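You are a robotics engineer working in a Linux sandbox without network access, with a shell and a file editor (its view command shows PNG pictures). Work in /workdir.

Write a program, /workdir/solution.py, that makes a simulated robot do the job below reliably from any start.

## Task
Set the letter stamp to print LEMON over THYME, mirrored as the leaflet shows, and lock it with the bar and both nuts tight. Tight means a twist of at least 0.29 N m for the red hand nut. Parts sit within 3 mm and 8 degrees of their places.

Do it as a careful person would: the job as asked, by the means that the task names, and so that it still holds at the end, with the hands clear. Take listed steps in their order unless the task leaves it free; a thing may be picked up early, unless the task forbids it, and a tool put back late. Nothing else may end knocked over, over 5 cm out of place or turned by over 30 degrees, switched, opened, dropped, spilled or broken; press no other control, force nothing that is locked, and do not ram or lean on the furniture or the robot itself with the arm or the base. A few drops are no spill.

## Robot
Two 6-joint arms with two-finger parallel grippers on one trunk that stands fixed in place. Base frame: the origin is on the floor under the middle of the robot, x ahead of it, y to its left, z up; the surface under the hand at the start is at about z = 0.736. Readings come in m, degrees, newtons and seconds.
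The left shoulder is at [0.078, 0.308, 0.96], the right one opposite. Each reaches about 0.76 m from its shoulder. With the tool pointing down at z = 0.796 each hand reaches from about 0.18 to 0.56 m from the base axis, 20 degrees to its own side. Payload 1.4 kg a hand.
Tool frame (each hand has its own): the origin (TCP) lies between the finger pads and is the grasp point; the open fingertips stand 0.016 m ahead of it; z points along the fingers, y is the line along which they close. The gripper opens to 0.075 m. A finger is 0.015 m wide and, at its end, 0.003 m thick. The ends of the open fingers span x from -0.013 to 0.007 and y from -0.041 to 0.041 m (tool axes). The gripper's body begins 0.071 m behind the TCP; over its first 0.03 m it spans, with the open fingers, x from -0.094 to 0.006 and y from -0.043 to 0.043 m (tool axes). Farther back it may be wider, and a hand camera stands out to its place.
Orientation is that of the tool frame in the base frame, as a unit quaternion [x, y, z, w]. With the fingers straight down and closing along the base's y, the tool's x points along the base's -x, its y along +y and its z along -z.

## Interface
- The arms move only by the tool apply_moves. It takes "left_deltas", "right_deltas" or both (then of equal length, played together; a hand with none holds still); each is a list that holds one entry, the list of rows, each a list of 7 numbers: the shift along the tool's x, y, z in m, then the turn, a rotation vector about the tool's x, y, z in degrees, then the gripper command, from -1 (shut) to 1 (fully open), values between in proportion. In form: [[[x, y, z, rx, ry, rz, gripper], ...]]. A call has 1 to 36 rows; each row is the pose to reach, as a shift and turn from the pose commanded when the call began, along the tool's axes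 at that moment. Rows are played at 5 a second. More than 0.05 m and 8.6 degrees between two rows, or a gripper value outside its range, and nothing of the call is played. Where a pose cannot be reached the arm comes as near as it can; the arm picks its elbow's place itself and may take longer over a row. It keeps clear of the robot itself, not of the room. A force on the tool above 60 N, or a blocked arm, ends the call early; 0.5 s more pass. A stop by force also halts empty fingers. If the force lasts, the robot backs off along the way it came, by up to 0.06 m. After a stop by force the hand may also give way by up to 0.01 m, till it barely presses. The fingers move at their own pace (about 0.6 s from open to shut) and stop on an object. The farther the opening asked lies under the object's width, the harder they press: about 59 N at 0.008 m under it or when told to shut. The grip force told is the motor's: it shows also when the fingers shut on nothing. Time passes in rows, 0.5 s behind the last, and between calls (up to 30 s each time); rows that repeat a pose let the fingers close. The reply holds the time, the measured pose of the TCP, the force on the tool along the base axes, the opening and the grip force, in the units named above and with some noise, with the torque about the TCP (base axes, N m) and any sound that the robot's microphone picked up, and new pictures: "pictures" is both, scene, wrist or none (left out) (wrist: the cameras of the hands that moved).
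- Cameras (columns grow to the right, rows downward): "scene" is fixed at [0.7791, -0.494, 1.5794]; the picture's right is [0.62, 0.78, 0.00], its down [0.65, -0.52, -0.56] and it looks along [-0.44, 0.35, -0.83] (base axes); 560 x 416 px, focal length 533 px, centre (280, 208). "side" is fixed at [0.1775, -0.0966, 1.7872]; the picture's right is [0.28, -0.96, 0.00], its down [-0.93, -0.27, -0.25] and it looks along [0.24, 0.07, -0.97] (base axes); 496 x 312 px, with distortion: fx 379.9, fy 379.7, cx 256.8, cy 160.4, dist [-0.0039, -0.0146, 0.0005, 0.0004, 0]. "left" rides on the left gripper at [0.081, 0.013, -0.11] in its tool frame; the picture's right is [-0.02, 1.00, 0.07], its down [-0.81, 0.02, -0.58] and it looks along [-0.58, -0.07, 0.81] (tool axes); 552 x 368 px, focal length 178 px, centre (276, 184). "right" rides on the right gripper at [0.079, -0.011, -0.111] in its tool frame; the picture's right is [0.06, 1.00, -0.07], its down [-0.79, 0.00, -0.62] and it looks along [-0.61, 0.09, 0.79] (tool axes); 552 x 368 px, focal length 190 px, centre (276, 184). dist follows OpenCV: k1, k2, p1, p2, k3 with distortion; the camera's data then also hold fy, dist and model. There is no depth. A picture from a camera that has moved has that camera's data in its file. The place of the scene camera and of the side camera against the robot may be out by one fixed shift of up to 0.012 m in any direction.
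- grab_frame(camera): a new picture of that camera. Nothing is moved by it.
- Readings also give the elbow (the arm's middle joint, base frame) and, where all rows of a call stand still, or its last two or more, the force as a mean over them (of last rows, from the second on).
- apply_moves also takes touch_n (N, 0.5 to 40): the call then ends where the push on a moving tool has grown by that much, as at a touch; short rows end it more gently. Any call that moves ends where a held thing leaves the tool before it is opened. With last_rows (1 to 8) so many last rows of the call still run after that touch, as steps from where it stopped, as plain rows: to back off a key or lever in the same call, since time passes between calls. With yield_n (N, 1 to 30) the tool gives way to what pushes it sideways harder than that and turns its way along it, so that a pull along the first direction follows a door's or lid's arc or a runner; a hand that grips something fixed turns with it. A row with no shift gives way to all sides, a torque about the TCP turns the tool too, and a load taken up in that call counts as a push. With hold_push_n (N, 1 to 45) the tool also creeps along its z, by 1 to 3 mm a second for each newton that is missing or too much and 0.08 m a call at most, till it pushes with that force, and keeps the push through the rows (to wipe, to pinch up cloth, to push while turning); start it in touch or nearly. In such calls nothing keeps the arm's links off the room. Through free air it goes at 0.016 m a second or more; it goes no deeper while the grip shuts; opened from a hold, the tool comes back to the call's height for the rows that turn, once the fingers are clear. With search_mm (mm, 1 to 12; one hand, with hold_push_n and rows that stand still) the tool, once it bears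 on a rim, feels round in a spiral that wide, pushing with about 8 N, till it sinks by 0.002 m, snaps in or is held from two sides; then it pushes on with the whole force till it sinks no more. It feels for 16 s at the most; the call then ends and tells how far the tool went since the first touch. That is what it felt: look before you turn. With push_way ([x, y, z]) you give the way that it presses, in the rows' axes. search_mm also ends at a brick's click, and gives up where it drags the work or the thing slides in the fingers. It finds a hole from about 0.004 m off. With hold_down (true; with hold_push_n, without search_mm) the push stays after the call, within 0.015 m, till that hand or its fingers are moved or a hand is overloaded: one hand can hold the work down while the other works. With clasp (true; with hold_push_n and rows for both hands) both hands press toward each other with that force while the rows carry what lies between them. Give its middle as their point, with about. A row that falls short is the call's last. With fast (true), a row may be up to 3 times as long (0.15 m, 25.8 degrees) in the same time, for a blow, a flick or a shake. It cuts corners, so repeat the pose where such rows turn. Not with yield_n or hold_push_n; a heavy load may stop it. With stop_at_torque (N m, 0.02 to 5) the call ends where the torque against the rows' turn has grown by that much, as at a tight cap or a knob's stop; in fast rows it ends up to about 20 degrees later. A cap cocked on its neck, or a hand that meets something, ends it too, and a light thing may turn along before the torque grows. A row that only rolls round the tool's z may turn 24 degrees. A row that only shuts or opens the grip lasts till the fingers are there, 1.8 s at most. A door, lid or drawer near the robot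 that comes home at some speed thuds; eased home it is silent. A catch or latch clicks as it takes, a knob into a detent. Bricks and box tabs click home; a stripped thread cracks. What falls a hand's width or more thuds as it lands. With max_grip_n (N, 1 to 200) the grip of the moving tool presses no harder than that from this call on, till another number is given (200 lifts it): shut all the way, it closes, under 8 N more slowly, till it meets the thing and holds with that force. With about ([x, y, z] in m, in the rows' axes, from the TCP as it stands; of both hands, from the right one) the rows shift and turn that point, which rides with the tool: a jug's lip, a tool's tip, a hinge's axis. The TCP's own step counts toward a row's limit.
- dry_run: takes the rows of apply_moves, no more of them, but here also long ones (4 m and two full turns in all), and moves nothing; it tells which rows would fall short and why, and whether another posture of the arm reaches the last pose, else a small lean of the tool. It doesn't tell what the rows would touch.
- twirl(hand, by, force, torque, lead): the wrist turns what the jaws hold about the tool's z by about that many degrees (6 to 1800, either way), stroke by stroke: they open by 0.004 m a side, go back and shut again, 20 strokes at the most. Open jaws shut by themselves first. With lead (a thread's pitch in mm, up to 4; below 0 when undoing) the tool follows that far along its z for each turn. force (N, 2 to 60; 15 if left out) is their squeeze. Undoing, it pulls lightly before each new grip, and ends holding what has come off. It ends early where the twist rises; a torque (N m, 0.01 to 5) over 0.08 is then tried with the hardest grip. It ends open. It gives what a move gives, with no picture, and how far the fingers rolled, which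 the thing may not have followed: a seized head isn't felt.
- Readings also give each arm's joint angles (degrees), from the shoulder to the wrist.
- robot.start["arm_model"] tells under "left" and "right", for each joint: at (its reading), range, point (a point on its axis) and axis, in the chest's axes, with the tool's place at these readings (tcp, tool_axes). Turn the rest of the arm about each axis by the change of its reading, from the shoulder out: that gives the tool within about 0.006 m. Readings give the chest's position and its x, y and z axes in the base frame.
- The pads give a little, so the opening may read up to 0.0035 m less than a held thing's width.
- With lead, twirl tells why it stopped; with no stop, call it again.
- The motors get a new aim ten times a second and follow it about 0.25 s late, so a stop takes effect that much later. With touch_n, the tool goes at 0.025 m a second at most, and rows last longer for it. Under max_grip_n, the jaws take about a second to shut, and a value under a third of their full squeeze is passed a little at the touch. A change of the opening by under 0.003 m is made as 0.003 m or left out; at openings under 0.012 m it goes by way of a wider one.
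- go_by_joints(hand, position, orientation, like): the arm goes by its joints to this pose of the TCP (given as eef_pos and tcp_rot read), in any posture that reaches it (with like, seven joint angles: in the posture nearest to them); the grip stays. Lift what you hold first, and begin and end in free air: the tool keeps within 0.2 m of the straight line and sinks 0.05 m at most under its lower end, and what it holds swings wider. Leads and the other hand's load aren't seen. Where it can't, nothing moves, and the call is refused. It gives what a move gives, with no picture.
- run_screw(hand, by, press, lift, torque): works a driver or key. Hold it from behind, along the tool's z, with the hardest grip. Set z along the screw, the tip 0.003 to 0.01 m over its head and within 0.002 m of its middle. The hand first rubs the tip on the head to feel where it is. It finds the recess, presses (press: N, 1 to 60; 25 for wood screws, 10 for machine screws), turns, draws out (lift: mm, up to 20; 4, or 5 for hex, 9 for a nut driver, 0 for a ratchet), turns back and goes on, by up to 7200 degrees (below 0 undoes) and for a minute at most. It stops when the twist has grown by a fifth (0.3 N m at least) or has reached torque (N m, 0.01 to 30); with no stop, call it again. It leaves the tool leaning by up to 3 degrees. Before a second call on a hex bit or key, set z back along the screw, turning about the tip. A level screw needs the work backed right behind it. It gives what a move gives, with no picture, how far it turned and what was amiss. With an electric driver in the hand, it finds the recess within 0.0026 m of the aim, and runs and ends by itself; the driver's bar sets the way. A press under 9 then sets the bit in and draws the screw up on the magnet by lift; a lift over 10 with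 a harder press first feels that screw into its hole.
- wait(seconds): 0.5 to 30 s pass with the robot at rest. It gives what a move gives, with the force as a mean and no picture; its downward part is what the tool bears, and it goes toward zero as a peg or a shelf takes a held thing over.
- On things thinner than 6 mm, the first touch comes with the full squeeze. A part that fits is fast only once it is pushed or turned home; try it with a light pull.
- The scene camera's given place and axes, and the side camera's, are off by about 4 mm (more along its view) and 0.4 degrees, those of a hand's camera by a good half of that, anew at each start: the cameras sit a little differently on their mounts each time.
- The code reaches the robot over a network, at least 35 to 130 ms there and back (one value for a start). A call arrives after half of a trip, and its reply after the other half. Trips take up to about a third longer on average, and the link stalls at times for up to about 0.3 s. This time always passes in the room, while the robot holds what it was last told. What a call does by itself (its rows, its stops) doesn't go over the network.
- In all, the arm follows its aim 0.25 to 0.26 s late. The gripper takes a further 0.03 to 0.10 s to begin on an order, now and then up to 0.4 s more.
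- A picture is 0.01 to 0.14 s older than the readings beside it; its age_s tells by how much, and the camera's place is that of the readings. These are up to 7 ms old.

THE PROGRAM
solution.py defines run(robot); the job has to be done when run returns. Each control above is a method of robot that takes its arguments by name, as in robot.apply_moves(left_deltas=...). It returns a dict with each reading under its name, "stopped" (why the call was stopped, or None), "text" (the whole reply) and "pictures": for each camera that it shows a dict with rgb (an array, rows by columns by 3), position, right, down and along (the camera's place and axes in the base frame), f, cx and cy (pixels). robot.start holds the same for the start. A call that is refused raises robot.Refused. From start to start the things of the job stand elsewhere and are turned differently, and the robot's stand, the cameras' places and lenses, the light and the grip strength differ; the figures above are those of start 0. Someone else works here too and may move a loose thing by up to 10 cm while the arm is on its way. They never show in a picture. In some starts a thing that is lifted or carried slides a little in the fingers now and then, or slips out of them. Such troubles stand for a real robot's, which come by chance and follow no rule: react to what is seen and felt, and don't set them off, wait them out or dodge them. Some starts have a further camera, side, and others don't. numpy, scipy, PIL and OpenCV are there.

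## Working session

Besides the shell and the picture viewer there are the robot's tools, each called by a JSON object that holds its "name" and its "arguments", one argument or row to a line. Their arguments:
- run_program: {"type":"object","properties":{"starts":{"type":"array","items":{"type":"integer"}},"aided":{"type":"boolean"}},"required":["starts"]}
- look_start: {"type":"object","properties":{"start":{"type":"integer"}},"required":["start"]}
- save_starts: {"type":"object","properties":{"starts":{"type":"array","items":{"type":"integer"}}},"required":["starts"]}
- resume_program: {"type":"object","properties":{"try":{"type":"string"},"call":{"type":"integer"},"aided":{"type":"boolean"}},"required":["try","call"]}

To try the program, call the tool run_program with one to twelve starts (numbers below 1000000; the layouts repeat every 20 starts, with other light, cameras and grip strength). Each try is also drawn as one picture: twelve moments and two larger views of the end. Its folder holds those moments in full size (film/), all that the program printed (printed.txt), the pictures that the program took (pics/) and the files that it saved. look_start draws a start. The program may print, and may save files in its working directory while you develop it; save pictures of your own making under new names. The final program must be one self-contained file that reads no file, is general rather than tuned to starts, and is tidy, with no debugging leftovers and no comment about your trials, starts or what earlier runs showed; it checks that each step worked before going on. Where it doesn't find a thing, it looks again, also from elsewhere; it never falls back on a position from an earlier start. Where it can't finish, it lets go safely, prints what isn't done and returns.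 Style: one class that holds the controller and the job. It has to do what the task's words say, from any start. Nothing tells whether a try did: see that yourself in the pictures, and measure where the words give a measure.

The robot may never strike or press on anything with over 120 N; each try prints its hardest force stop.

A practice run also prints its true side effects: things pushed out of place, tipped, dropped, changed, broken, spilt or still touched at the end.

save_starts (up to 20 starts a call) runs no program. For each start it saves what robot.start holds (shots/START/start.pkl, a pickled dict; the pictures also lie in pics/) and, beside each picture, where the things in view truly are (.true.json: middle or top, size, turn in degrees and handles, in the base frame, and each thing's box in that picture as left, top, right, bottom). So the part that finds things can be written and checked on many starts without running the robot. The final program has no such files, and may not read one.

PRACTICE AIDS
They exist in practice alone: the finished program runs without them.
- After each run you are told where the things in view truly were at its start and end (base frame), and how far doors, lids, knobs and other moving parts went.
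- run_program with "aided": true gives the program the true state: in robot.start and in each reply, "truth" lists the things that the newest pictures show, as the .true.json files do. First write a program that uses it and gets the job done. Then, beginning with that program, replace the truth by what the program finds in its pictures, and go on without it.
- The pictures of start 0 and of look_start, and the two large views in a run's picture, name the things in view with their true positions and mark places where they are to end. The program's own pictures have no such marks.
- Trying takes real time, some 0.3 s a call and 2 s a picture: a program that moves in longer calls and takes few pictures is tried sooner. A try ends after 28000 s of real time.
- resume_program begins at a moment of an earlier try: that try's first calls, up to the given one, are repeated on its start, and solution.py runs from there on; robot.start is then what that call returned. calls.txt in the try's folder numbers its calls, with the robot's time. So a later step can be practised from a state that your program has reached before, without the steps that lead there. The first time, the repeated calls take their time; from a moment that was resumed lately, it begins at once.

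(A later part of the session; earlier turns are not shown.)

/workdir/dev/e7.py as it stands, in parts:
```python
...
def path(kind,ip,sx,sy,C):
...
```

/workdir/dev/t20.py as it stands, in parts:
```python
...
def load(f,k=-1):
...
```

{"name": "run_program", "arguments": {
  "starts": [554,555,556,557,558,559,560,561,571,591]
}}

```text
start 554: the program ran to its end; ended at 2034 s after 1145 calls; force stops 0; side effects: none; picture: runs/062_start554/film.png
truly, at the start (base frame, m): letter stamp block middle [0.549, -0.13, 0.759], turned -162.0 degrees; letter l block middle [0.657, 0.257, 0.742], turned 84.0 degrees; letter e block middle [0.397, -0.046, 0.751], turned -103.0 degrees; letter m block middle [0.332, -0.021, 0.751], turned 55.0 degrees; letter o block middle [0.503, 0.027, 0.751], turned -62.0 degrees; letter n block middle [0.361, -0.255, 0.751], turned 147.0 degrees; letter t block middle [0.444, 0.191, 0.751], turned 85.0 degrees; letter h block middle [0.37, 0.148, 0.751], turned 18.0 degrees; letter y block middle [0.428, 0.001, 0.751], turned 90.0 degrees; letter m block middle [0.381, -0.349, 0.751], turned 99.0 degrees; letter e block middle [0.447, -0.268, 0.751], turned 86.0 degrees; brass lock bar middle [0.428, -0.163, 0.739], turned -77.0 degrees; red hand nut middle [0.433, 0.054, 0.742], turned 138.0 degrees; red hand nut middle [0.377, -0.172, 0.742], turned -95.0 degrees; short type mat middle [0.558, -0.346, 0.738], turned -87.0 degrees; letter a block middle [0.535, 0.146, 0.755], turned -92.0 degrees
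truly, at the end (base frame, m): letter stamp block middle [0.41, -0.071, 0.759], turned 100.0 degrees; letter l block middle [0.432, -0.098, 0.774], turned -80.0 degrees; letter e block middle [0.389, -0.043, 0.774], turned -80.0 degrees; letter m block middle [0.426, -0.068, 0.774], turned -79.0 degrees; letter o block middle [0.423, -0.052, 0.774], turned 101.0 degrees; letter n block middle [0.42, -0.037, 0.774], turned 99.0 degrees; letter t block middle [0.4, -0.104, 0.774], turned -79.0 degrees; letter h block middle [0.397, -0.089, 0.774], turned -79.0 degrees; letter y block middle [0.395, -0.074, 0.774], turned -79.0 degrees; letter m block middle [0.392, -0.059, 0.774], turned -79.0 degrees; letter e block middle [0.429, -0.083, 0.774], turned -80.0 degrees; brass lock bar middle [0.41, -0.071, 0.77], turned 101.0 degrees; red hand nut middle [0.422, -0.138, 0.779], turned -143.0 degrees; red hand nut middle [0.398, -0.004, 0.779], turned 57.0 degrees; short type mat middle [0.558, -0.346, 0.738], turned -87.0 degrees; letter a block middle [0.535, 0.146, 0.755], turned -92.0 degrees

start 555: the program ran to its end; ended at 1604 s after 889 calls; force stops 0; side effects: none; picture: runs/062_start555/film.png
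truly, at the start (base frame, m): letter stamp block middle [0.489, -0.044, 0.761], turned 114.0 degrees; letter l block middle [0.399, 0.25, 0.753], turned 168.0 degrees; letter e block middle [0.609, -0.032, 0.753], turned 38.0 degrees; letter m block middle [0.607, -0.186, 0.753], turned -142.0 degrees; letter o block middle [0.553, 0.286, 0.757], turned -105.0 degrees; letter n block middle [0.416, -0.219, 0.753], turned 123.0 degrees; letter t block middle [0.516, 0.233, 0.757], turned 118.0 degrees; letter h block middle [0.397, 0.161, 0.753], turned -153.0 degrees; letter y block middle [0.404, -0.126, 0.753], turned -158.0 degrees; letter m block middle [0.342, -0.11, 0.753], turned -150.0 degrees; letter e block middle [0.361, 0.121, 0.753], turned 11.0 degrees; brass lock bar middle [0.396, 0.05, 0.741], turned -101.0 degrees; red hand nut middle [0.448, 0.258, 0.744], turned 48.0 degrees; red hand nut middle [0.323, -0.385, 0.744], turned 178.0 degrees; letter a block middle [0.54, 0.194, 0.757], turned -110.0 degrees; short type mat middle [0.516, -0.285, 0.74], turned -95.0 degrees
truly, at the end (base frame, m): letter stamp block middle [0.423, 0.037, 0.761], turned 53.0 degrees; letter l block middle [0.429, 0.071, 0.776], turned 53.0 degrees; letter e block middle [0.42, 0.059, 0.776], turned 53.0 degrees; letter m block middle [0.41, 0.046, 0.776], turned 53.0 degrees; letter o block middle [0.401, 0.034, 0.776], turned 53.0 degrees; letter n block middle [0.391, 0.021, 0.776], turned -127.0 degrees; letter t block middle [0.454, 0.052, 0.776], turned 53.0 degrees; letter h block middle [0.445, 0.039, 0.776], turned 53.0 degrees; letter y block middle [0.436, 0.027, 0.776], turned 53.0 degrees; letter m block middle [0.426, 0.015, 0.776], turned 54.0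 degrees; letter e block middle [0.417, 0.002, 0.776], turned 53.0 degrees; brass lock bar middle [0.423, 0.037, 0.772], turned -127.0 degrees; red hand nut middle [0.464, 0.091, 0.782], turned -135.0 degrees; red hand nut middle [0.382, -0.018, 0.782], turned 169.0 degrees; short type mat middle [0.516, -0.285, 0.74], turned -95.0 degrees; letter a block middle [0.54, 0.194, 0.757], turned -110.0 degrees

start 556: the program ran to its end; ended at 1831 s after 1012 calls; force stops 0; side effects: none; picture: runs/062_start556/film.png
truly, at the start (base frame, m): letter stamp block middle [0.461, -0.078, 0.756], turned -1.0 degrees; letter l block middle [0.588, -0.143, 0.748], turned 48.0 degrees; letter e block middle [0.307, -0.372, 0.748], turned 129.0 degrees; letter m block middle [0.596, 0.014, 0.748], turned -140.0 degrees; letter o block middle [0.495, 0.229, 0.752], turned -30.0 degrees; letter n block middle [0.595, 0.086, 0.748], turned -94.0 degrees; letter t block middle [0.307, -0.09, 0.748], turned -149.0 degrees; letter h block middle [0.421, -0.192, 0.748], turned 56.0 degrees; letter y block middle [0.267, -0.288, 0.748], turned -139.0 degrees; letter m block middle [0.653, 0.203, 0.748], turned 13.0 degrees; letter e block middle [0.515, -0.151, 0.748], turned -145.0 degrees; brass lock bar middle [0.337, -0.134, 0.736], turned -88.0 degrees; red hand nut middle [0.364, 0.003, 0.739], turned -83.0 degrees; red hand nut middle [0.412, -0.52, 0.739], turned 171.0 degrees; short type mat middle [0.461, -0.358, 0.734], turned -93.0 degrees; letter a block middle [0.44, 0.137, 0.752], turned -93.0 degrees
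truly, at the end (base frame, m): letter stamp block middle [0.337, -0.127, 0.756], turned -77.0 degrees; letter l block middle [0.36, -0.155, 0.772], turned -77.0 degrees; letter e block middle [0.313, -0.1, 0.772], turned -76.0 degrees; letter m block middle [0.353, -0.123, 0.772], turned -77.0 degrees; letter o block middle [0.349, -0.108, 0.772], turned -77.0 degrees; letter n block middle [0.346, -0.092, 0.772], turned -76.0 degrees; letter t block middle [0.328, -0.162, 0.772], turned -78.0 degrees; letter h block middle [0.324, -0.147, 0.772], turned -77.0 degrees; letter y block middle [0.32, -0.131, 0.772], turned -78.0 degrees; letter m block middle [0.317, -0.116, 0.772], turned -77.0 degrees; letter e block middle [0.356, -0.139, 0.772], turned -77.0 degrees; brass lock bar middle [0.336, -0.127, 0.767], turned -77.0 degrees; red hand nut middle [0.353, -0.195, 0.777], turned -118.0 degrees; red hand nut middle [0.321, -0.059, 0.777], turned -148.0 degrees; short type mat middle [0.461, -0.358, 0.734], turned -93.0 degrees; letter a block middle [0.44, 0.137, 0.752], turned -93.0 degrees

start 557: the program ran to its end; ended at 2013 s after 1085 calls; force stops 0; side effects: none; picture: runs/062_start557/film.png
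truly, at the start (base frame, m): letter stamp block middle [0.647, -0.188, 0.775], turned -64.0 degrees; letter l block middle [0.528, -0.13, 0.767], turned -138.0 degrees; letter e block middle [0.435, -0.451, 0.767], turned 17.0 degrees; letter m block middle [0.455, -0.14, 0.767], turned -65.0 degrees; letter o block middle [0.554, -0.165, 0.767], turned -152.0 degrees; letter n block middle [0.524, -0.279, 0.767], turned 160.0 degrees; letter t block middle [0.472, 0.04, 0.767], turned -39.0 degrees; letter h block middle [0.57, 0.057, 0.771], turned 44.0 degrees; letter y block middle [0.556, -0.33, 0.767], turned -69.0 degrees; letter m block middle [0.476, -0.101, 0.767], turned -131.0 degrees; letter e block middle [0.49, -0.03, 0.767], turned -145.0 degrees; brass lock bar middle [0.503, -0.248, 0.754], turned -91.0 degrees; red hand nut middle [0.744, -0.217, 0.756], turned 73.0 degrees; red hand nut middle [0.47, -0.397, 0.756], turned -107.0 degrees; letter a block middle [0.598, 0.027, 0.771], turned -91.0 degrees
truly, at the end (base frame, m): letter stamp block middle [0.493, -0.127, 0.775], turned -99.0 degrees; letter l block middle [0.481, -0.091, 0.791], turned 81.0 degrees; letter e block middle [0.506, -0.163, 0.791], turned 81.0 degrees; letter m block middle [0.508, -0.147, 0.791], turned 81.0 degrees; letter o block middle [0.473, -0.142, 0.791], turned 81.0 degrees; letter n block middle [0.471, -0.159, 0.791], turned -99.0 degrees; letter t block middle [0.516, -0.096, 0.791], turned 81.0 degrees; letter h block middle [0.513, -0.113, 0.791], turned 81.0 degrees; letter y block middle [0.51, -0.13, 0.791], turned 81.0 degrees; letter m block middle [0.476, -0.125, 0.791], turned 81.0 degrees; letter e block middle [0.479, -0.108, 0.791],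 turned 82.0 degrees; brass lock bar middle [0.493, -0.127, 0.787], turned -99.0 degrees; red hand nut middle [0.504, -0.053, 0.798], turned 2.0 degrees; red hand nut middle [0.482, -0.201, 0.798], turned -95.0 degrees; short type mat middle [0.627, -0.439, 0.752], turned -92.0 degrees

start 558: the program ran to its end; ended at 1824 s after 1039 calls; force stops 0; side effects: none; picture: runs/062_start558/film.png
truly, at the start (base frame, m): letter stamp block middle [0.496, -0.051, 0.756], turned -79.0 degrees; letter l block middle [0.488, 0.337, 0.748], turned 114.0 degrees; letter e block middle [0.393, -0.044, 0.748], turned -168.0 degrees; letter m block middle [0.317, 0.118, 0.748], turned -37.0 degrees; letter o block middle [0.337, -0.044, 0.748], turned -84.0 degrees; letter n block middle [0.594, -0.228, 0.748], turned -139.0 degrees; letter t block middle [0.393, -0.095, 0.748], turned 94.0 degrees; letter h block middle [0.469, -0.179, 0.748], turned -17.0 degrees; letter y block middle [0.641, -0.282, 0.748], turned -165.0 degrees; letter m block middle [0.593, 0.122, 0.748], turned -173.0 degrees; letter e block middle [0.386, 0.01, 0.748], turned -93.0 degrees; brass lock bar middle [0.341, -0.161, 0.736], turned -84.0 degrees; red hand nut middle [0.586, -0.056, 0.739], turned 63.0 degrees; red hand nut middle [0.317, -0.327, 0.739], turned 83.0 degrees; letter a block middle [0.439, 0.147, 0.752], turned -91.0 degrees; long type mat middle [0.472, 0.175, 0.735], turned -85.0 degrees
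truly, at the end (base frame, m): letter stamp block middle [0.415, -0.065, 0.756], turned -82.0 degrees; letter l block middle [0.396, -0.036, 0.771], turned 97.0 degrees; letter e block middle [0.435, -0.093, 0.771], turned 98.0 degrees; letter m block middle [0.4, -0.067, 0.771], turned 97.0 degrees; letter o block middle [0.402, -0.082, 0.771], turned 97.0 degrees; letter n block middle [0.404, -0.097, 0.771], turned -82.0 degrees; letter t block middle [0.426, -0.032, 0.771], turned 98.0 degrees; letter h block middle [0.429, -0.047, 0.771], turned -82.0 degrees; letter y block middle [0.431, -0.063, 0.771], turned 97.0 degrees; letter m block middle [0.433, -0.079, 0.771], turned 97.0 degrees; letter e block middle [0.398, -0.052, 0.771], turned 97.0 degrees; brass lock bar middle [0.415, -0.065, 0.766], turned 97.0 degrees; red hand nut middle [0.406, 0.002, 0.776], turned -36.0 degrees; red hand nut middle [0.424, -0.132, 0.776], turned -141.0 degrees; short type mat middle [0.51, -0.298, 0.735], turned -85.0 degrees; letter a block middle [0.439, 0.147, 0.752], turned -91.0 degrees

start 559: the program ran to its end; ended at 1770 s after 963 calls; force stops 0; side effects: none; picture: runs/062_start559/film.png
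truly, at the start (base frame, m): letter stamp block middle [0.42, -0.045, 0.758], turned -110.0 degrees; letter l block middle [0.244, 0.255, 0.75], turned -135.0 degrees; letter e block middle [0.582, 0.084, 0.75], turned 8.0 degrees; letter m block middle [0.548, -0.177, 0.754], turned -18.0 degrees; letter o block middle [0.505, 0.141, 0.754], turned 177.0 degrees; letter n block middle [0.321, 0.064, 0.75], turned 33.0 degrees; letter t block middle [0.617, 0.181, 0.75], turned 86.0 degrees; letter h block middle [0.422, -0.187, 0.754], turned 19.0 degrees; letter y block middle [0.369, 0.136, 0.754], turned 31.0 degrees; letter m block middle [0.319, -0.257, 0.75], turned -167.0 degrees; letter e block middle [0.549, -0.046, 0.75], turned -46.0 degrees; brass lock bar middle [0.294, -0.075, 0.738], turned -97.0 degrees; red hand nut middle [0.514, 0.386, 0.74], turned -161.0 degrees; red hand nut middle [0.484, -0.41, 0.74], turned 134.0 degrees; letter a block middle [0.401, 0.18, 0.754], turned -87.0 degrees; long type mat middle [0.432, 0.21, 0.736], turned -82.0 degrees
truly, at the end (base frame, m): letter stamp block middle [0.415, -0.058, 0.758], turned -116.0 degrees; letter l block middle [0.414, -0.022, 0.773], turned 64.0 degrees; letter e block middle [0.407, -0.037, 0.773], turned 64.0 degrees; letter m block middle [0.423, -0.08, 0.773], turned 65.0 degrees; letter o block middle [0.394, -0.065, 0.773], turned 65.0 degrees; letter n block middle [0.387, -0.08, 0.773], turned 64.0 degrees; letter t block middle [0.444, -0.036, 0.773], turned 65.0 degrees; letter h block middle [0.437, -0.051, 0.773], turned 65.0 degrees; letter y block middle [0.43, -0.066, 0.773], turned 64.0 degrees; letter m block middle [0.4, -0.051, 0.773], turned 65.0 degrees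; letter e block middle [0.417, -0.094, 0.773], turned 65.0 degrees; brass lock bar middle [0.416, -0.058, 0.769], turned -115.0 degrees; red hand nut middle [0.385, -0.121, 0.779], turned -28.0 degrees; red hand nut middle [0.445, 0.005, 0.779], turned 85.0 degrees; letter a block middle [0.401, 0.18, 0.754], turned -87.0 degrees; letter r block middle [0.463, 0.24, 0.754], turned -80.0 degrees

start 560: the program ran to its end; ended at 1580 s after 883 calls; force stops 0; side effects: none; picture: runs/062_start560/film.png
truly, at the start (base frame, m): letter stamp block middle [0.448, -0.168, 0.759], turned 13.0 degrees; letter l block middle [0.328, -0.05, 0.752], turned 63.0 degrees; letter e block middle [0.446, 0.005, 0.752], turned -38.0 degrees; letter m block middle [0.471, -0.073, 0.752], turned 161.0 degrees; letter o block middle [0.52, -0.031, 0.752], turned 110.0 degrees; letter n block middle [0.423, 0.264, 0.756], turned 131.0 degrees; letter t block middle [0.41, -0.036, 0.752], turned -160.0 degrees; letter h block middle [0.328, 0.016, 0.752], turned -36.0 degrees; letter y block middle [0.556, 0.106, 0.752], turned -44.0 degrees; letter m block middle [0.509, -0.432, 0.752], turned -114.0 degrees; letter e block middle [0.339, -0.328, 0.752], turned 88.0 degrees; brass lock bar middle [0.266, -0.101, 0.74], turned -86.0 degrees; red hand nut middle [0.418, 0.339, 0.742], turned 141.0 degrees; red hand nut middle [0.277, -0.267, 0.742], turned 25.0 degrees; letter a block middle [0.41, 0.135, 0.756], turned -95.0 degrees; long type mat middle [0.445, 0.16, 0.738], turned -90.0 degrees
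truly, at the end (base frame, m): letter stamp block middle [0.355, -0.127, 0.759], turned -76.0 degrees; letter l block middle [0.378, -0.153, 0.774], turned -76.0 degrees; letter e block middle [0.375, -0.138, 0.774], turned -76.0 degrees; letter m block middle [0.37, -0.123, 0.774], turned -76.0 degrees; letter o block middle [0.367, -0.109, 0.774], turned -76.0 degrees; letter n block middle [0.363, -0.094, 0.774], turned 105.0 degrees; letter t block middle [0.348, -0.16, 0.774], turned -76.0 degrees; letter h block middle [0.344, -0.146, 0.774], turned -76.0 degrees; letter y block middle [0.34, -0.131, 0.774], turned -76.0 degrees; letter m block middle [0.337, -0.116, 0.774], turned -76.0 degrees; letter e block middle [0.333, -0.102, 0.774], turned -76.0 degrees; brass lock bar middle [0.356, -0.127, 0.77], turned -76.0 degrees; red hand nut middle [0.339, -0.062, 0.779], turned -170.0 degrees; red hand nut middle [0.372, -0.192, 0.779], turned 79.0 degrees; short type mat middle [0.446, -0.315, 0.738], turned -90.0 degrees; letter a block middle [0.41, 0.135, 0.756], turned -95.0 degrees

start 561: the program ran to its end; ended at 1668 s after 911 calls; force stops 0; side effects: none; picture: runs/062_start561/film.png
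truly, at the start (base frame, m): letter stamp block middle [0.513, -0.127, 0.756], turned -83.0 degrees; letter l block middle [0.358, 0.071, 0.748], turned -57.0 degrees; letter e block middle [0.573, -0.059, 0.748], turned 173.0 degrees; letter m block middle [0.655, -0.066, 0.748], turned -19.0 degrees; letter o block middle [0.446, 0.213, 0.752], turned 115.0 degrees; letter n block middle [0.646, -0.179, 0.748], turned -73.0 degrees; letter t block middle [0.655, 0.145, 0.748], turned 25.0 degrees; letter h block middle [0.606, -0.218, 0.748], turned 144.0 degrees; letter y block middle [0.436, -0.382, 0.748], turned 170.0 degrees; letter m block middle [0.374, 0.145, 0.748], turned -4.0 degrees; letter e block middle [0.571, -0.48, 0.748], turned 22.0 degrees; brass lock bar middle [0.391, -0.112, 0.736], turned -71.0 degrees; red hand nut middle [0.389, 0.011, 0.739], turned -8.0 degrees; red hand nut middle [0.382, -0.229, 0.739], turned 73.0 degrees; letter a block middle [0.495, 0.108, 0.752], turned -85.0 degrees; long type mat middle [0.524, 0.139, 0.734], turned -79.0 degrees
truly, at the end (base frame, m): letter stamp block middle [0.401, -0.111, 0.756], turned -79.0 degrees; letter l block middle [0.379, -0.082, 0.772], turned 101.0 degrees; letter e block middle [0.382, -0.098, 0.772], turned 101.0 degrees; letter m block middle [0.385, -0.114, 0.772], turned 101.0 degrees; letter o block middle [0.389, -0.129, 0.772], turned -79.0 degrees; letter n block middle [0.392, -0.145, 0.772], turned -79.0 degrees; letter t block middle [0.411, -0.075, 0.772], turned 101.0 degrees; letter h block middle [0.414, -0.091, 0.772], turned 101.0 degrees; letter y block middle [0.417, -0.107, 0.772], turned 101.0 degrees; letter m block middle [0.421, -0.123, 0.772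], turned 101.0 degrees; letter e block middle [0.424, -0.138, 0.772], turned 101.0 degrees; brass lock bar middle [0.401, -0.11, 0.767], turned -78.0 degrees; red hand nut middle [0.387, -0.042, 0.778], turned 43.0 degrees; red hand nut middle [0.415, -0.179, 0.778], turned -95.0 degrees; short type mat middle [0.574, -0.342, 0.734], turned -87.0 degrees; letter a block middle [0.495, 0.108, 0.752], turned -85.0 degrees

start 571: the program ran to its end; ended at 1797 s after 994 calls; force stops 0; side effects: none; picture: runs/062_start571/film.png
truly, at the start (base frame, m): letter stamp block middle [0.462, -0.186, 0.767], turned 139.0 degrees; letter l block middle [0.343, -0.402, 0.759], turned -63.0 degrees; letter e block middle [0.474, -0.553, 0.759], turned 70.0 degrees; letter m block middle [0.618, -0.069, 0.759], turned 156.0 degrees; letter o block middle [0.555, 0.161, 0.763], turned -127.0 degrees; letter n block middle [0.316, 0.176, 0.759], turned 18.0 degrees; letter t block middle [0.525, 0.011, 0.763], turned -120.0 degrees; letter h block middle [0.334, -0.229, 0.759], turned -170.0 degrees; letter y block middle [0.577, -0.114, 0.759], turned 26.0 degrees; letter m block middle [0.702, -0.313, 0.759], turned 93.0 degrees; letter e block middle [0.631, 0.183, 0.759], turned 168.0 degrees; brass lock bar middle [0.323, -0.117, 0.747], turned -87.0 degrees; red hand nut middle [0.366, 0.038, 0.749], turned -56.0 degrees; red hand nut middle [0.585, -0.271, 0.749], turned -151.0 degrees; letter a block middle [0.466, 0.076, 0.763], turned -99.0 degrees; short type mat middle [0.477, -0.375, 0.745], turned -93.0 degrees
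truly, at the end (base frame, m): letter stamp block middle [0.396, -0.108, 0.767], turned 101.0 degrees; letter l block middle [0.419, -0.136, 0.782], turned -79.0 degrees; letter e block middle [0.375, -0.081, 0.782], turned -79.0 degrees; letter m block middle [0.412, -0.105, 0.782], turned -79.0 degrees; letter o block middle [0.41, -0.09, 0.782], turned 101.0 degrees; letter n block middle [0.406, -0.074, 0.782], turned -79.0 degrees; letter t block middle [0.387, -0.142, 0.782], turned -79.0 degrees; letter h block middle [0.384, -0.127, 0.782], turned -79.0 degrees; letter y block middle [0.381, -0.112, 0.782], turned -79.0 degrees; letter m block middle [0.378, -0.096, 0.782], turned -79.0 degrees; letter e block middle [0.416, -0.12, 0.782], turned -79.0 degrees; brass lock bar middle [0.396, -0.108, 0.777], turned -79.0 degrees; red hand nut middle [0.41, -0.175, 0.787], turned -115.0 degrees; red hand nut middle [0.383, -0.041, 0.787], turned 151.0 degrees; short type mat middle [0.477, -0.375, 0.745], turned -93.0 degrees; letter a block middle [0.466, 0.076, 0.763], turned -99.0 degrees

start 591: the program ran to its end; ended at 1587 s after 827 calls; force stops 0; side effects: none; picture: runs/062_start591/film.png
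truly, at the start (base frame, m): letter stamp block middle [0.462, -0.186, 0.767], turned 139.0 degrees; letter l block middle [0.343, -0.402, 0.759], turned -63.0 degrees; letter e block middle [0.474, -0.553, 0.759], turned 70.0 degrees; letter m block middle [0.618, -0.069, 0.759], turned 156.0 degrees; letter o block middle [0.555, 0.161, 0.763], turned -127.0 degrees; letter n block middle [0.316, 0.176, 0.759], turned 18.0 degrees; letter t block middle [0.525, 0.011, 0.763], turned -120.0 degrees; letter h block middle [0.334, -0.229, 0.759], turned -170.0 degrees; letter y block middle [0.577, -0.114, 0.759], turned 26.0 degrees; letter m block middle [0.702, -0.313, 0.759], turned 93.0 degrees; letter e block middle [0.631, 0.183, 0.759], turned 168.0 degrees; brass lock bar middle [0.323, -0.117, 0.747], turned -87.0 degrees; red hand nut middle [0.366, 0.038, 0.749], turned -56.0 degrees; red hand nut middle [0.585, -0.271, 0.749], turned -151.0 degrees; letter a block middle [0.466, 0.076, 0.763], turned -99.0 degrees; short type mat middle [0.477, -0.375, 0.745], turned -93.0 degrees
truly, at the end (base frame, m): letter stamp block middle [0.405, -0.097, 0.767], turned 108.0 degrees; letter l block middle [0.43, -0.122, 0.782], turned -72.0 degrees; letter e block middle [0.425, -0.107, 0.782], turned -72.0 degrees; letter m block middle [0.42, -0.092, 0.782], turned -72.0 degrees; letter o block middle [0.415, -0.077, 0.782], turned 108.0 degrees; letter n block middle [0.411, -0.062, 0.782], turned -72.0 degrees; letter t block middle [0.282, 0.155, 0.75], turned -148.0 degrees; letter h block middle [0.334, -0.229, 0.759], turned -170.0 degrees; letter y block middle [0.577, -0.114, 0.759], turned 26.0 degrees; letter m block middle [0.702, -0.313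, 0.759], turned 93.0 degrees; letter e block middle [0.631, 0.183, 0.759], turned 168.0 degrees; brass lock bar middle [0.323, -0.117, 0.747], turned -87.0 degrees; red hand nut middle [0.366, 0.038, 0.749], turned -56.0 degrees; red hand nut middle [0.585, -0.271, 0.749], turned -151.0 degrees; short type mat middle [0.477, -0.375, 0.745], turned -93.0 degrees; letter a block middle [0.466, 0.076, 0.763], turned -99.0 degrees
Not done, as no T was found: T, H, Y, M, E, bar, nut, nut
```

```bash
cd /workdir; cmp solution.py runs/062_start554/solution.py && echo same; rm -rf /tmp/src_062; cp -r src /tmp/src_062; cat > /tmp/fl.py <<'E'
import glob,cv2,numpy as np
D=sorted(glob.glob('runs/062_start*'))
for part in (0,1):
    rows=[]
    for d in D[5*part:5*part+5]:
        F=sorted(glob.glob(d+'/film/*.png'));a,b=cv2.imread(F[0]),cv2.imread(F[-1])
        a,b=a[20:380,60:590].copy(),b[20:380,60:590].copy()
        o=np.dstack([cv2.cvtColor(a,6)]*2+[cv2.cvtColor(b,6)])
        cv2.putText(a,d[-3:],(4,20),0,0.7,(0,255,255),2)
        rows.append(np.hstack([a,b,o]))
    cv2.imwrite(f'/tmp/FL{part}.png',np.vstack(rows))
for d in D:
    L=[l.split() for l in open(d+'/calls.txt')]
    print(d[-3:],len(L),[l[0] for l in L if l[-1]=='go_by_joints'],open(d+'/printed.txt').read().strip())
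E
python /tmp/fl.py
```

```text
same
554 1145 ['916', '918', '1141', '1144'] 
555 889 ['740', '743', '886', '888'] 
556 1012 ['835', '837', '1008', '1011'] 
557 1085 ['192', '194', '919', '921', '1082', '1084'] 
558 1039 ['839', '842', '1036', '1038'] 
559 963 ['771', '773', '960', '962'] 
560 883 ['724', '727', '879', '882'] 
561 911 ['758', '761', '908', '910'] 
571 994 ['834', '836', '990', '993'] 
591 827 ['313', '315'] Not done, as no T was found: T, H, Y, M, E, bar, nut, nut
```

View /tmp/FL0.png

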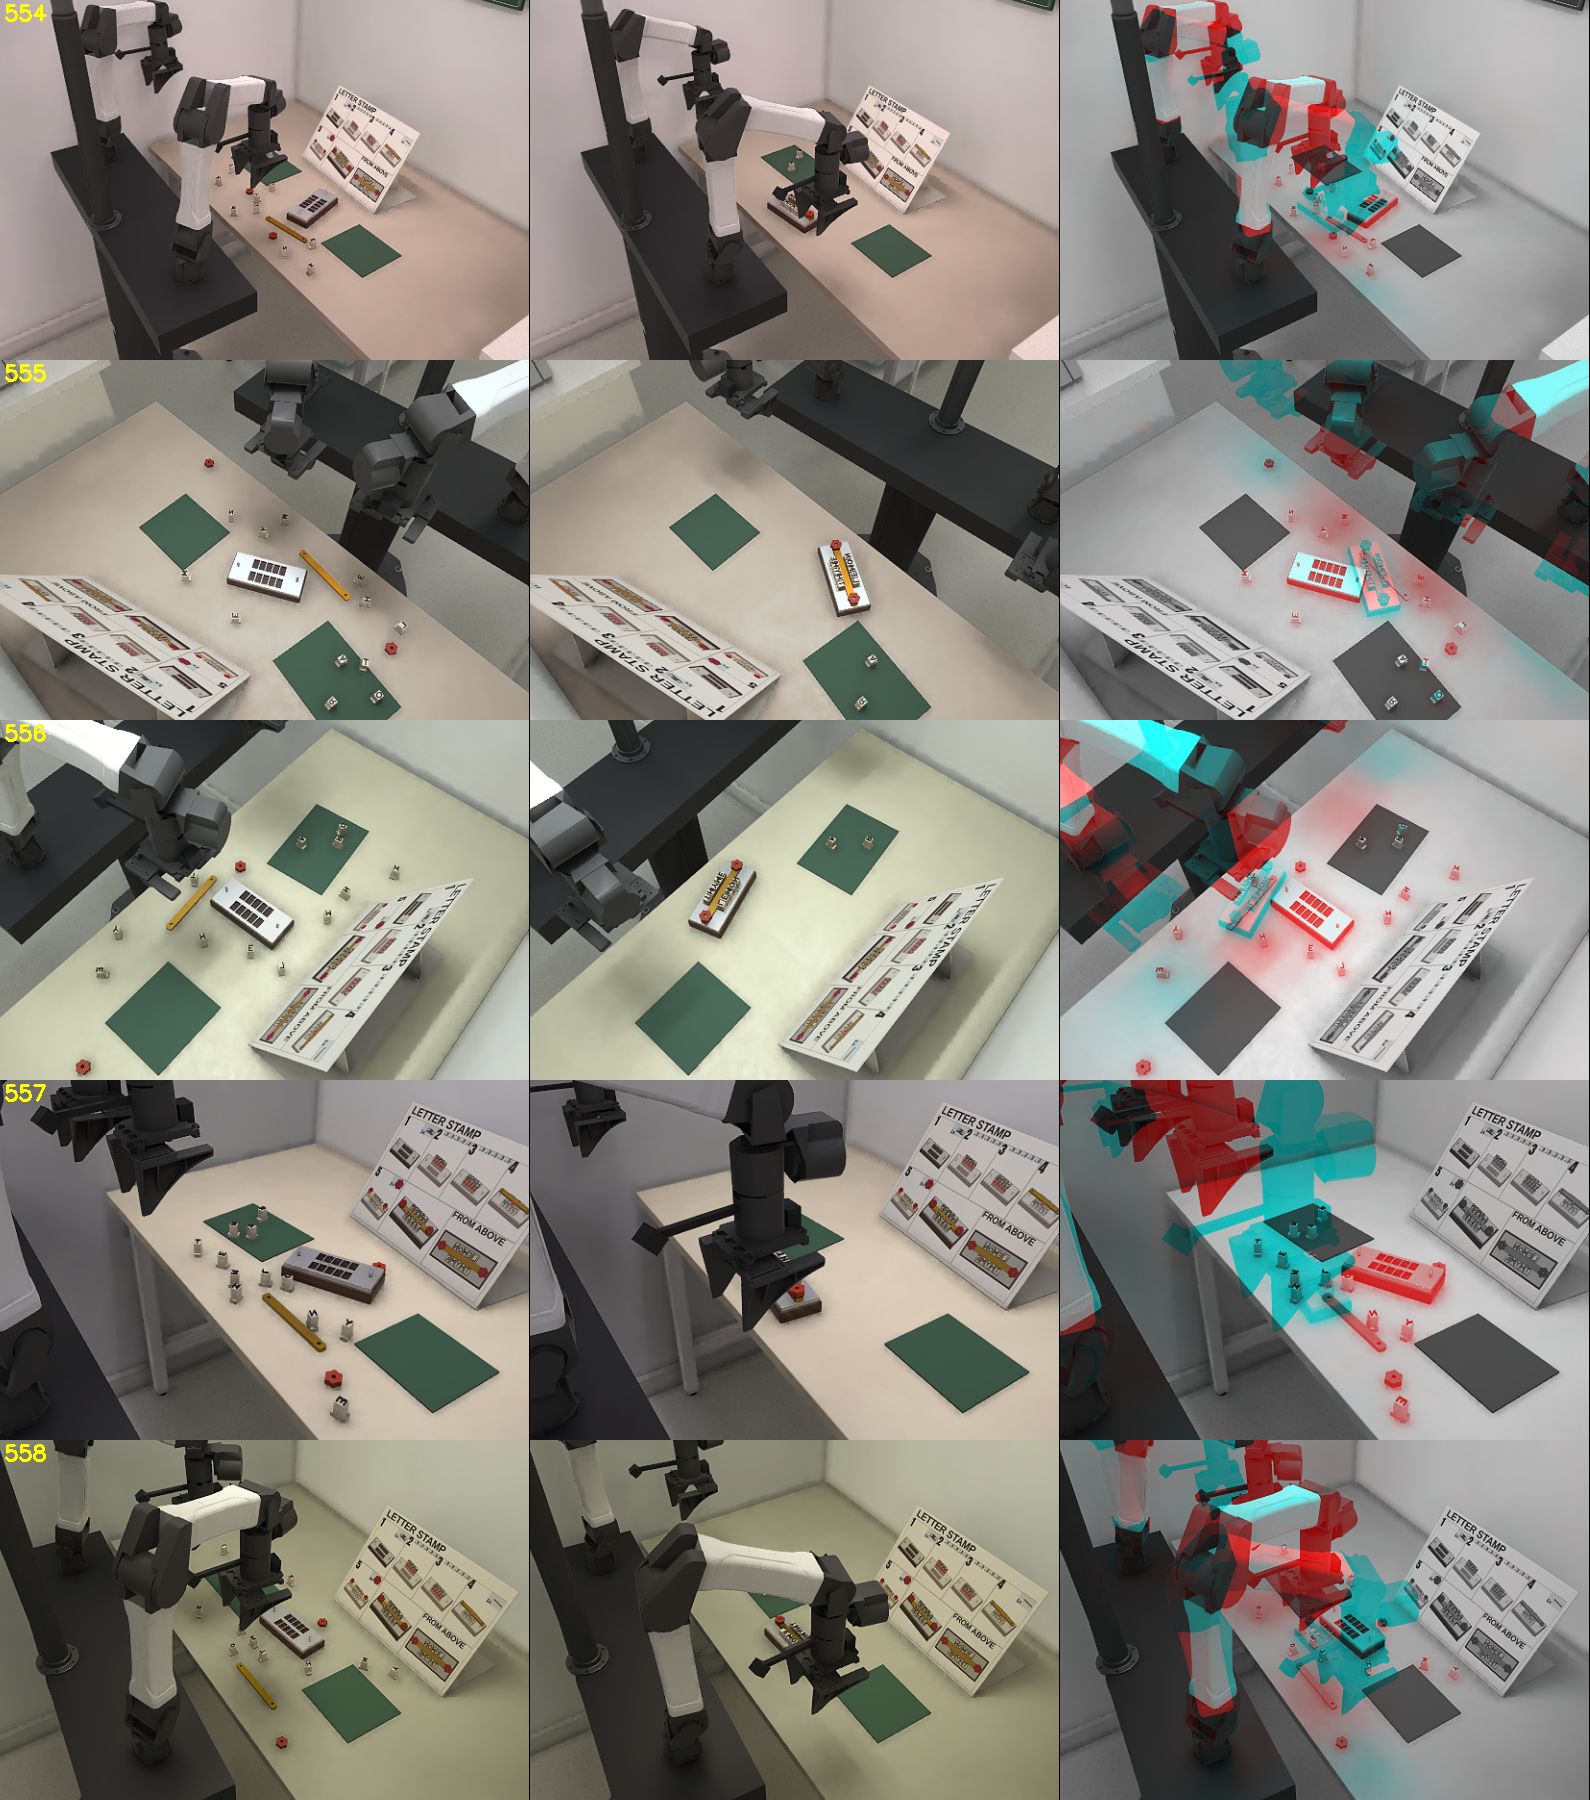

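View /tmp/FL1.png

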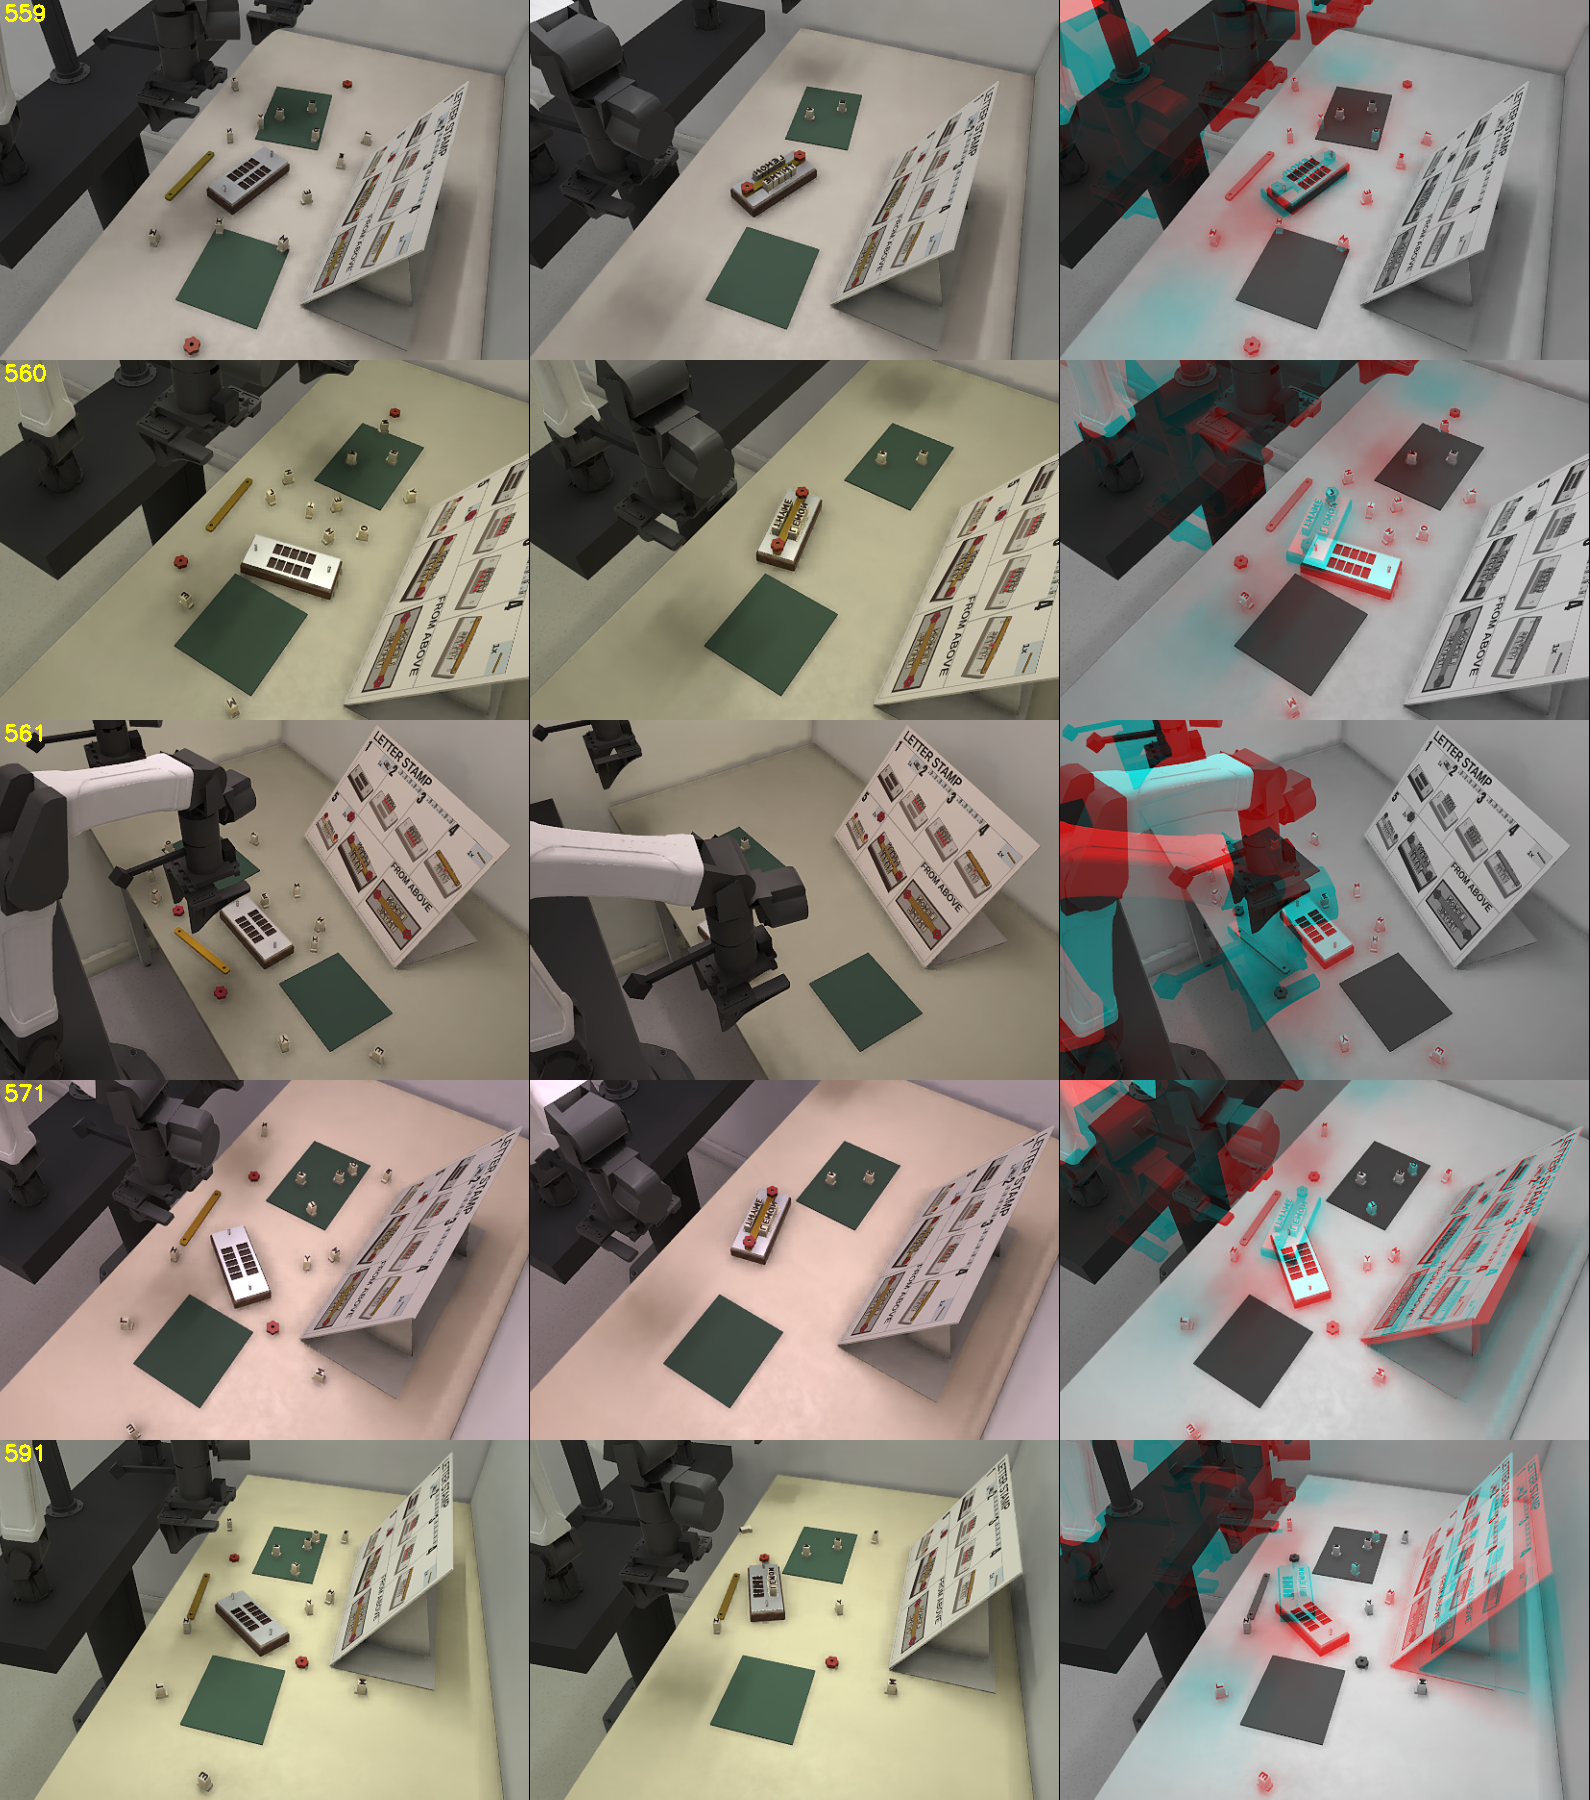

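View /workdir/runs/062_start591/film.png

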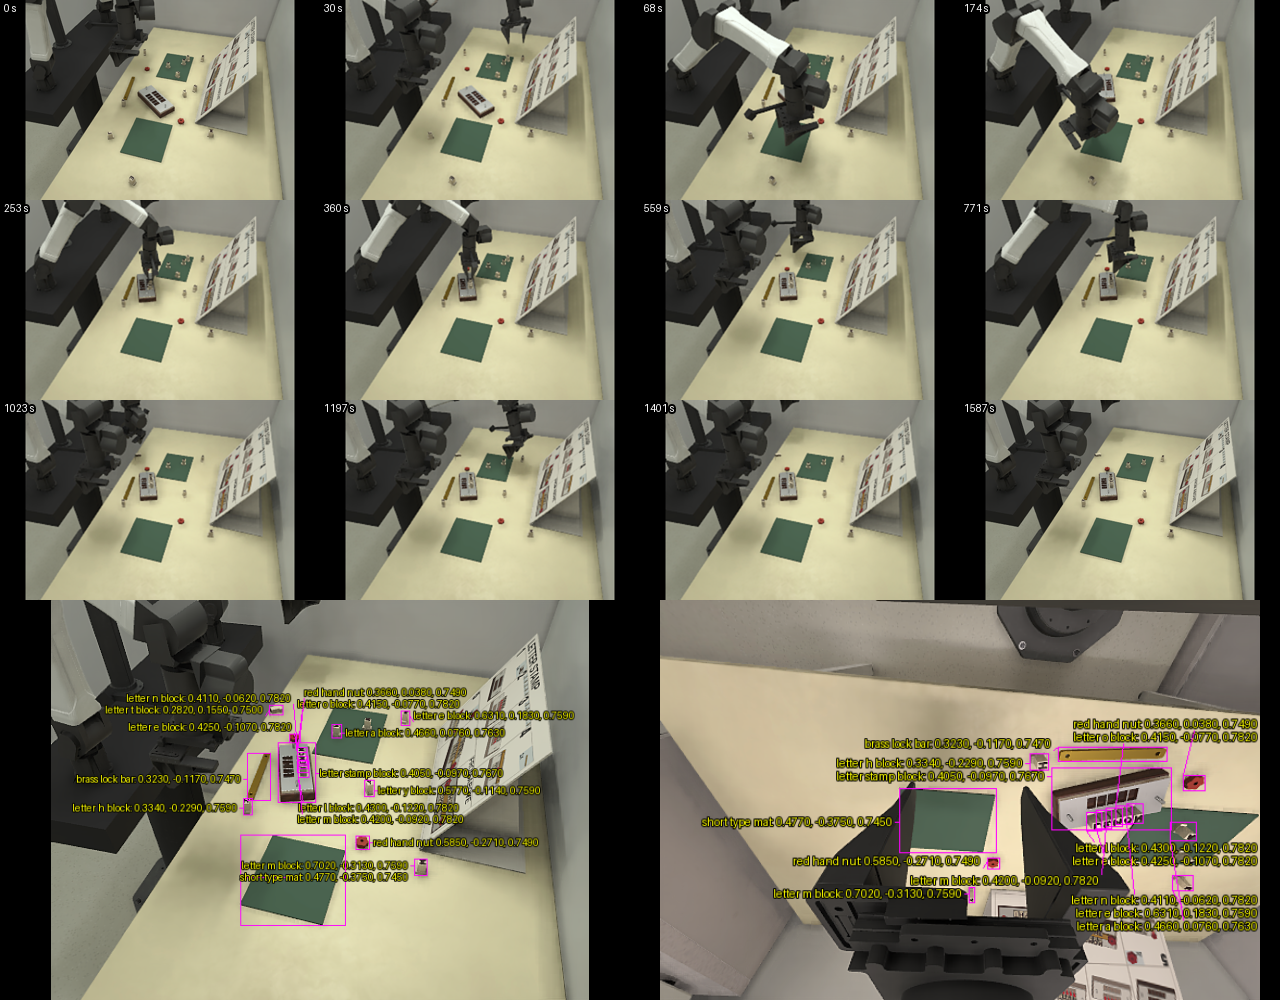

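```bash
cd /workdir; cat > /tmp/last.py <<'E'
import json,glob,os,cv2,numpy as np
def names(d): return sorted([os.path.basename(f)[:-4] for f in glob.glob(d+'/pics/*.png')],key=lambda n:int(n.split('_')[0]))
def tag(c,s): c=c.copy();cv2.putText(c,s,(2,14),0,0.5,(0,0,255),1);return c
rows=[]
row=[]
for s,P in ((557,(0.63,0.055,0.76)),(558,(0.472,0.175,0.745)),(561,(0.524,0.139,0.745))):
    d=f'runs/062_start{s}';got=0
    for n in names(d)[::-1]:
        p=json.load(open(f'{d}/pics/{n}.json'));v=np.array(P)-p['position'];z=v@p['along']
        if z<0.05: continue
        u=p['cx']+p['f']*(v@p['right'])/z;w=p['cy']+p['f']*(v@p['down'])/z
        if not(40<u<510 and 30<w<330): continue
        im=cv2.imread(f'{d}/pics/{n}.png');r=int(0.11*p['f']/z)
        c=cv2.resize(cv2.getRectSubPix(im,(2*r,4*r//3),(float(u),float(w))),(276,184),interpolation=cv2.INTER_CUBIC)
        g=c[72:112,108:168].astype(int)
        if (g[...,1]>g[...,2]+5).mean()>0.55:
            row.append(tag(c,f'{s} {n} of {names(d)[-1][:4]}'));got+=1
            if got==2: break
rows.append(np.hstack(row))
for s,call in ((557,192),(591,313)):
    d=f'runs/062_start{s}';G=[int(l.split()[0]) for l in open(d+'/calls.txt') if 'grab_frame' in l];N=[n for n in names(d) if not n.startswith('000')]
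    k=sum(g<call for g in G);print(s,len(G),len(N))
    rows.append(np.hstack([tag(cv2.imread(f'{d}/pics/{N[i]}.png'),f'{s} call {G[i]}') for i in (k-2,k-1,k)]))
row=[]
for s in (571,591):
    F=sorted(glob.glob(f'runs/062_start{s}/film/*.png'));a,b=cv2.imread(F[0],0),cv2.imread(F[-1],0)
    row.append(cv2.resize(np.dstack([a,a,b])[30:350,230:640],(828,646),interpolation=cv2.INTER_CUBIC))
    p=json.load(open(f'runs/062_start{s}/pics/000_scene.json'))
    for P in ((0.64,-0.27,0.745),(0.78,-0.25,0.98)):
        print(s,'mm per px in this overlay',round(1000*((np.array(P)-p['position'])@p['along'])/(p['f']*400/416)/2.02,2))
rows.append(np.hstack(row))
cv2.imwrite('/tmp/L.png',np.vstack(rows))
E
python /tmp/last.py
```

```text
557 239 239
591 312 312
571 mm per px in this overlay 0.92
571 mm per px in this overlay 0.7
591 mm per px in this overlay 0.97
591 mm per px in this overlay 0.79
```

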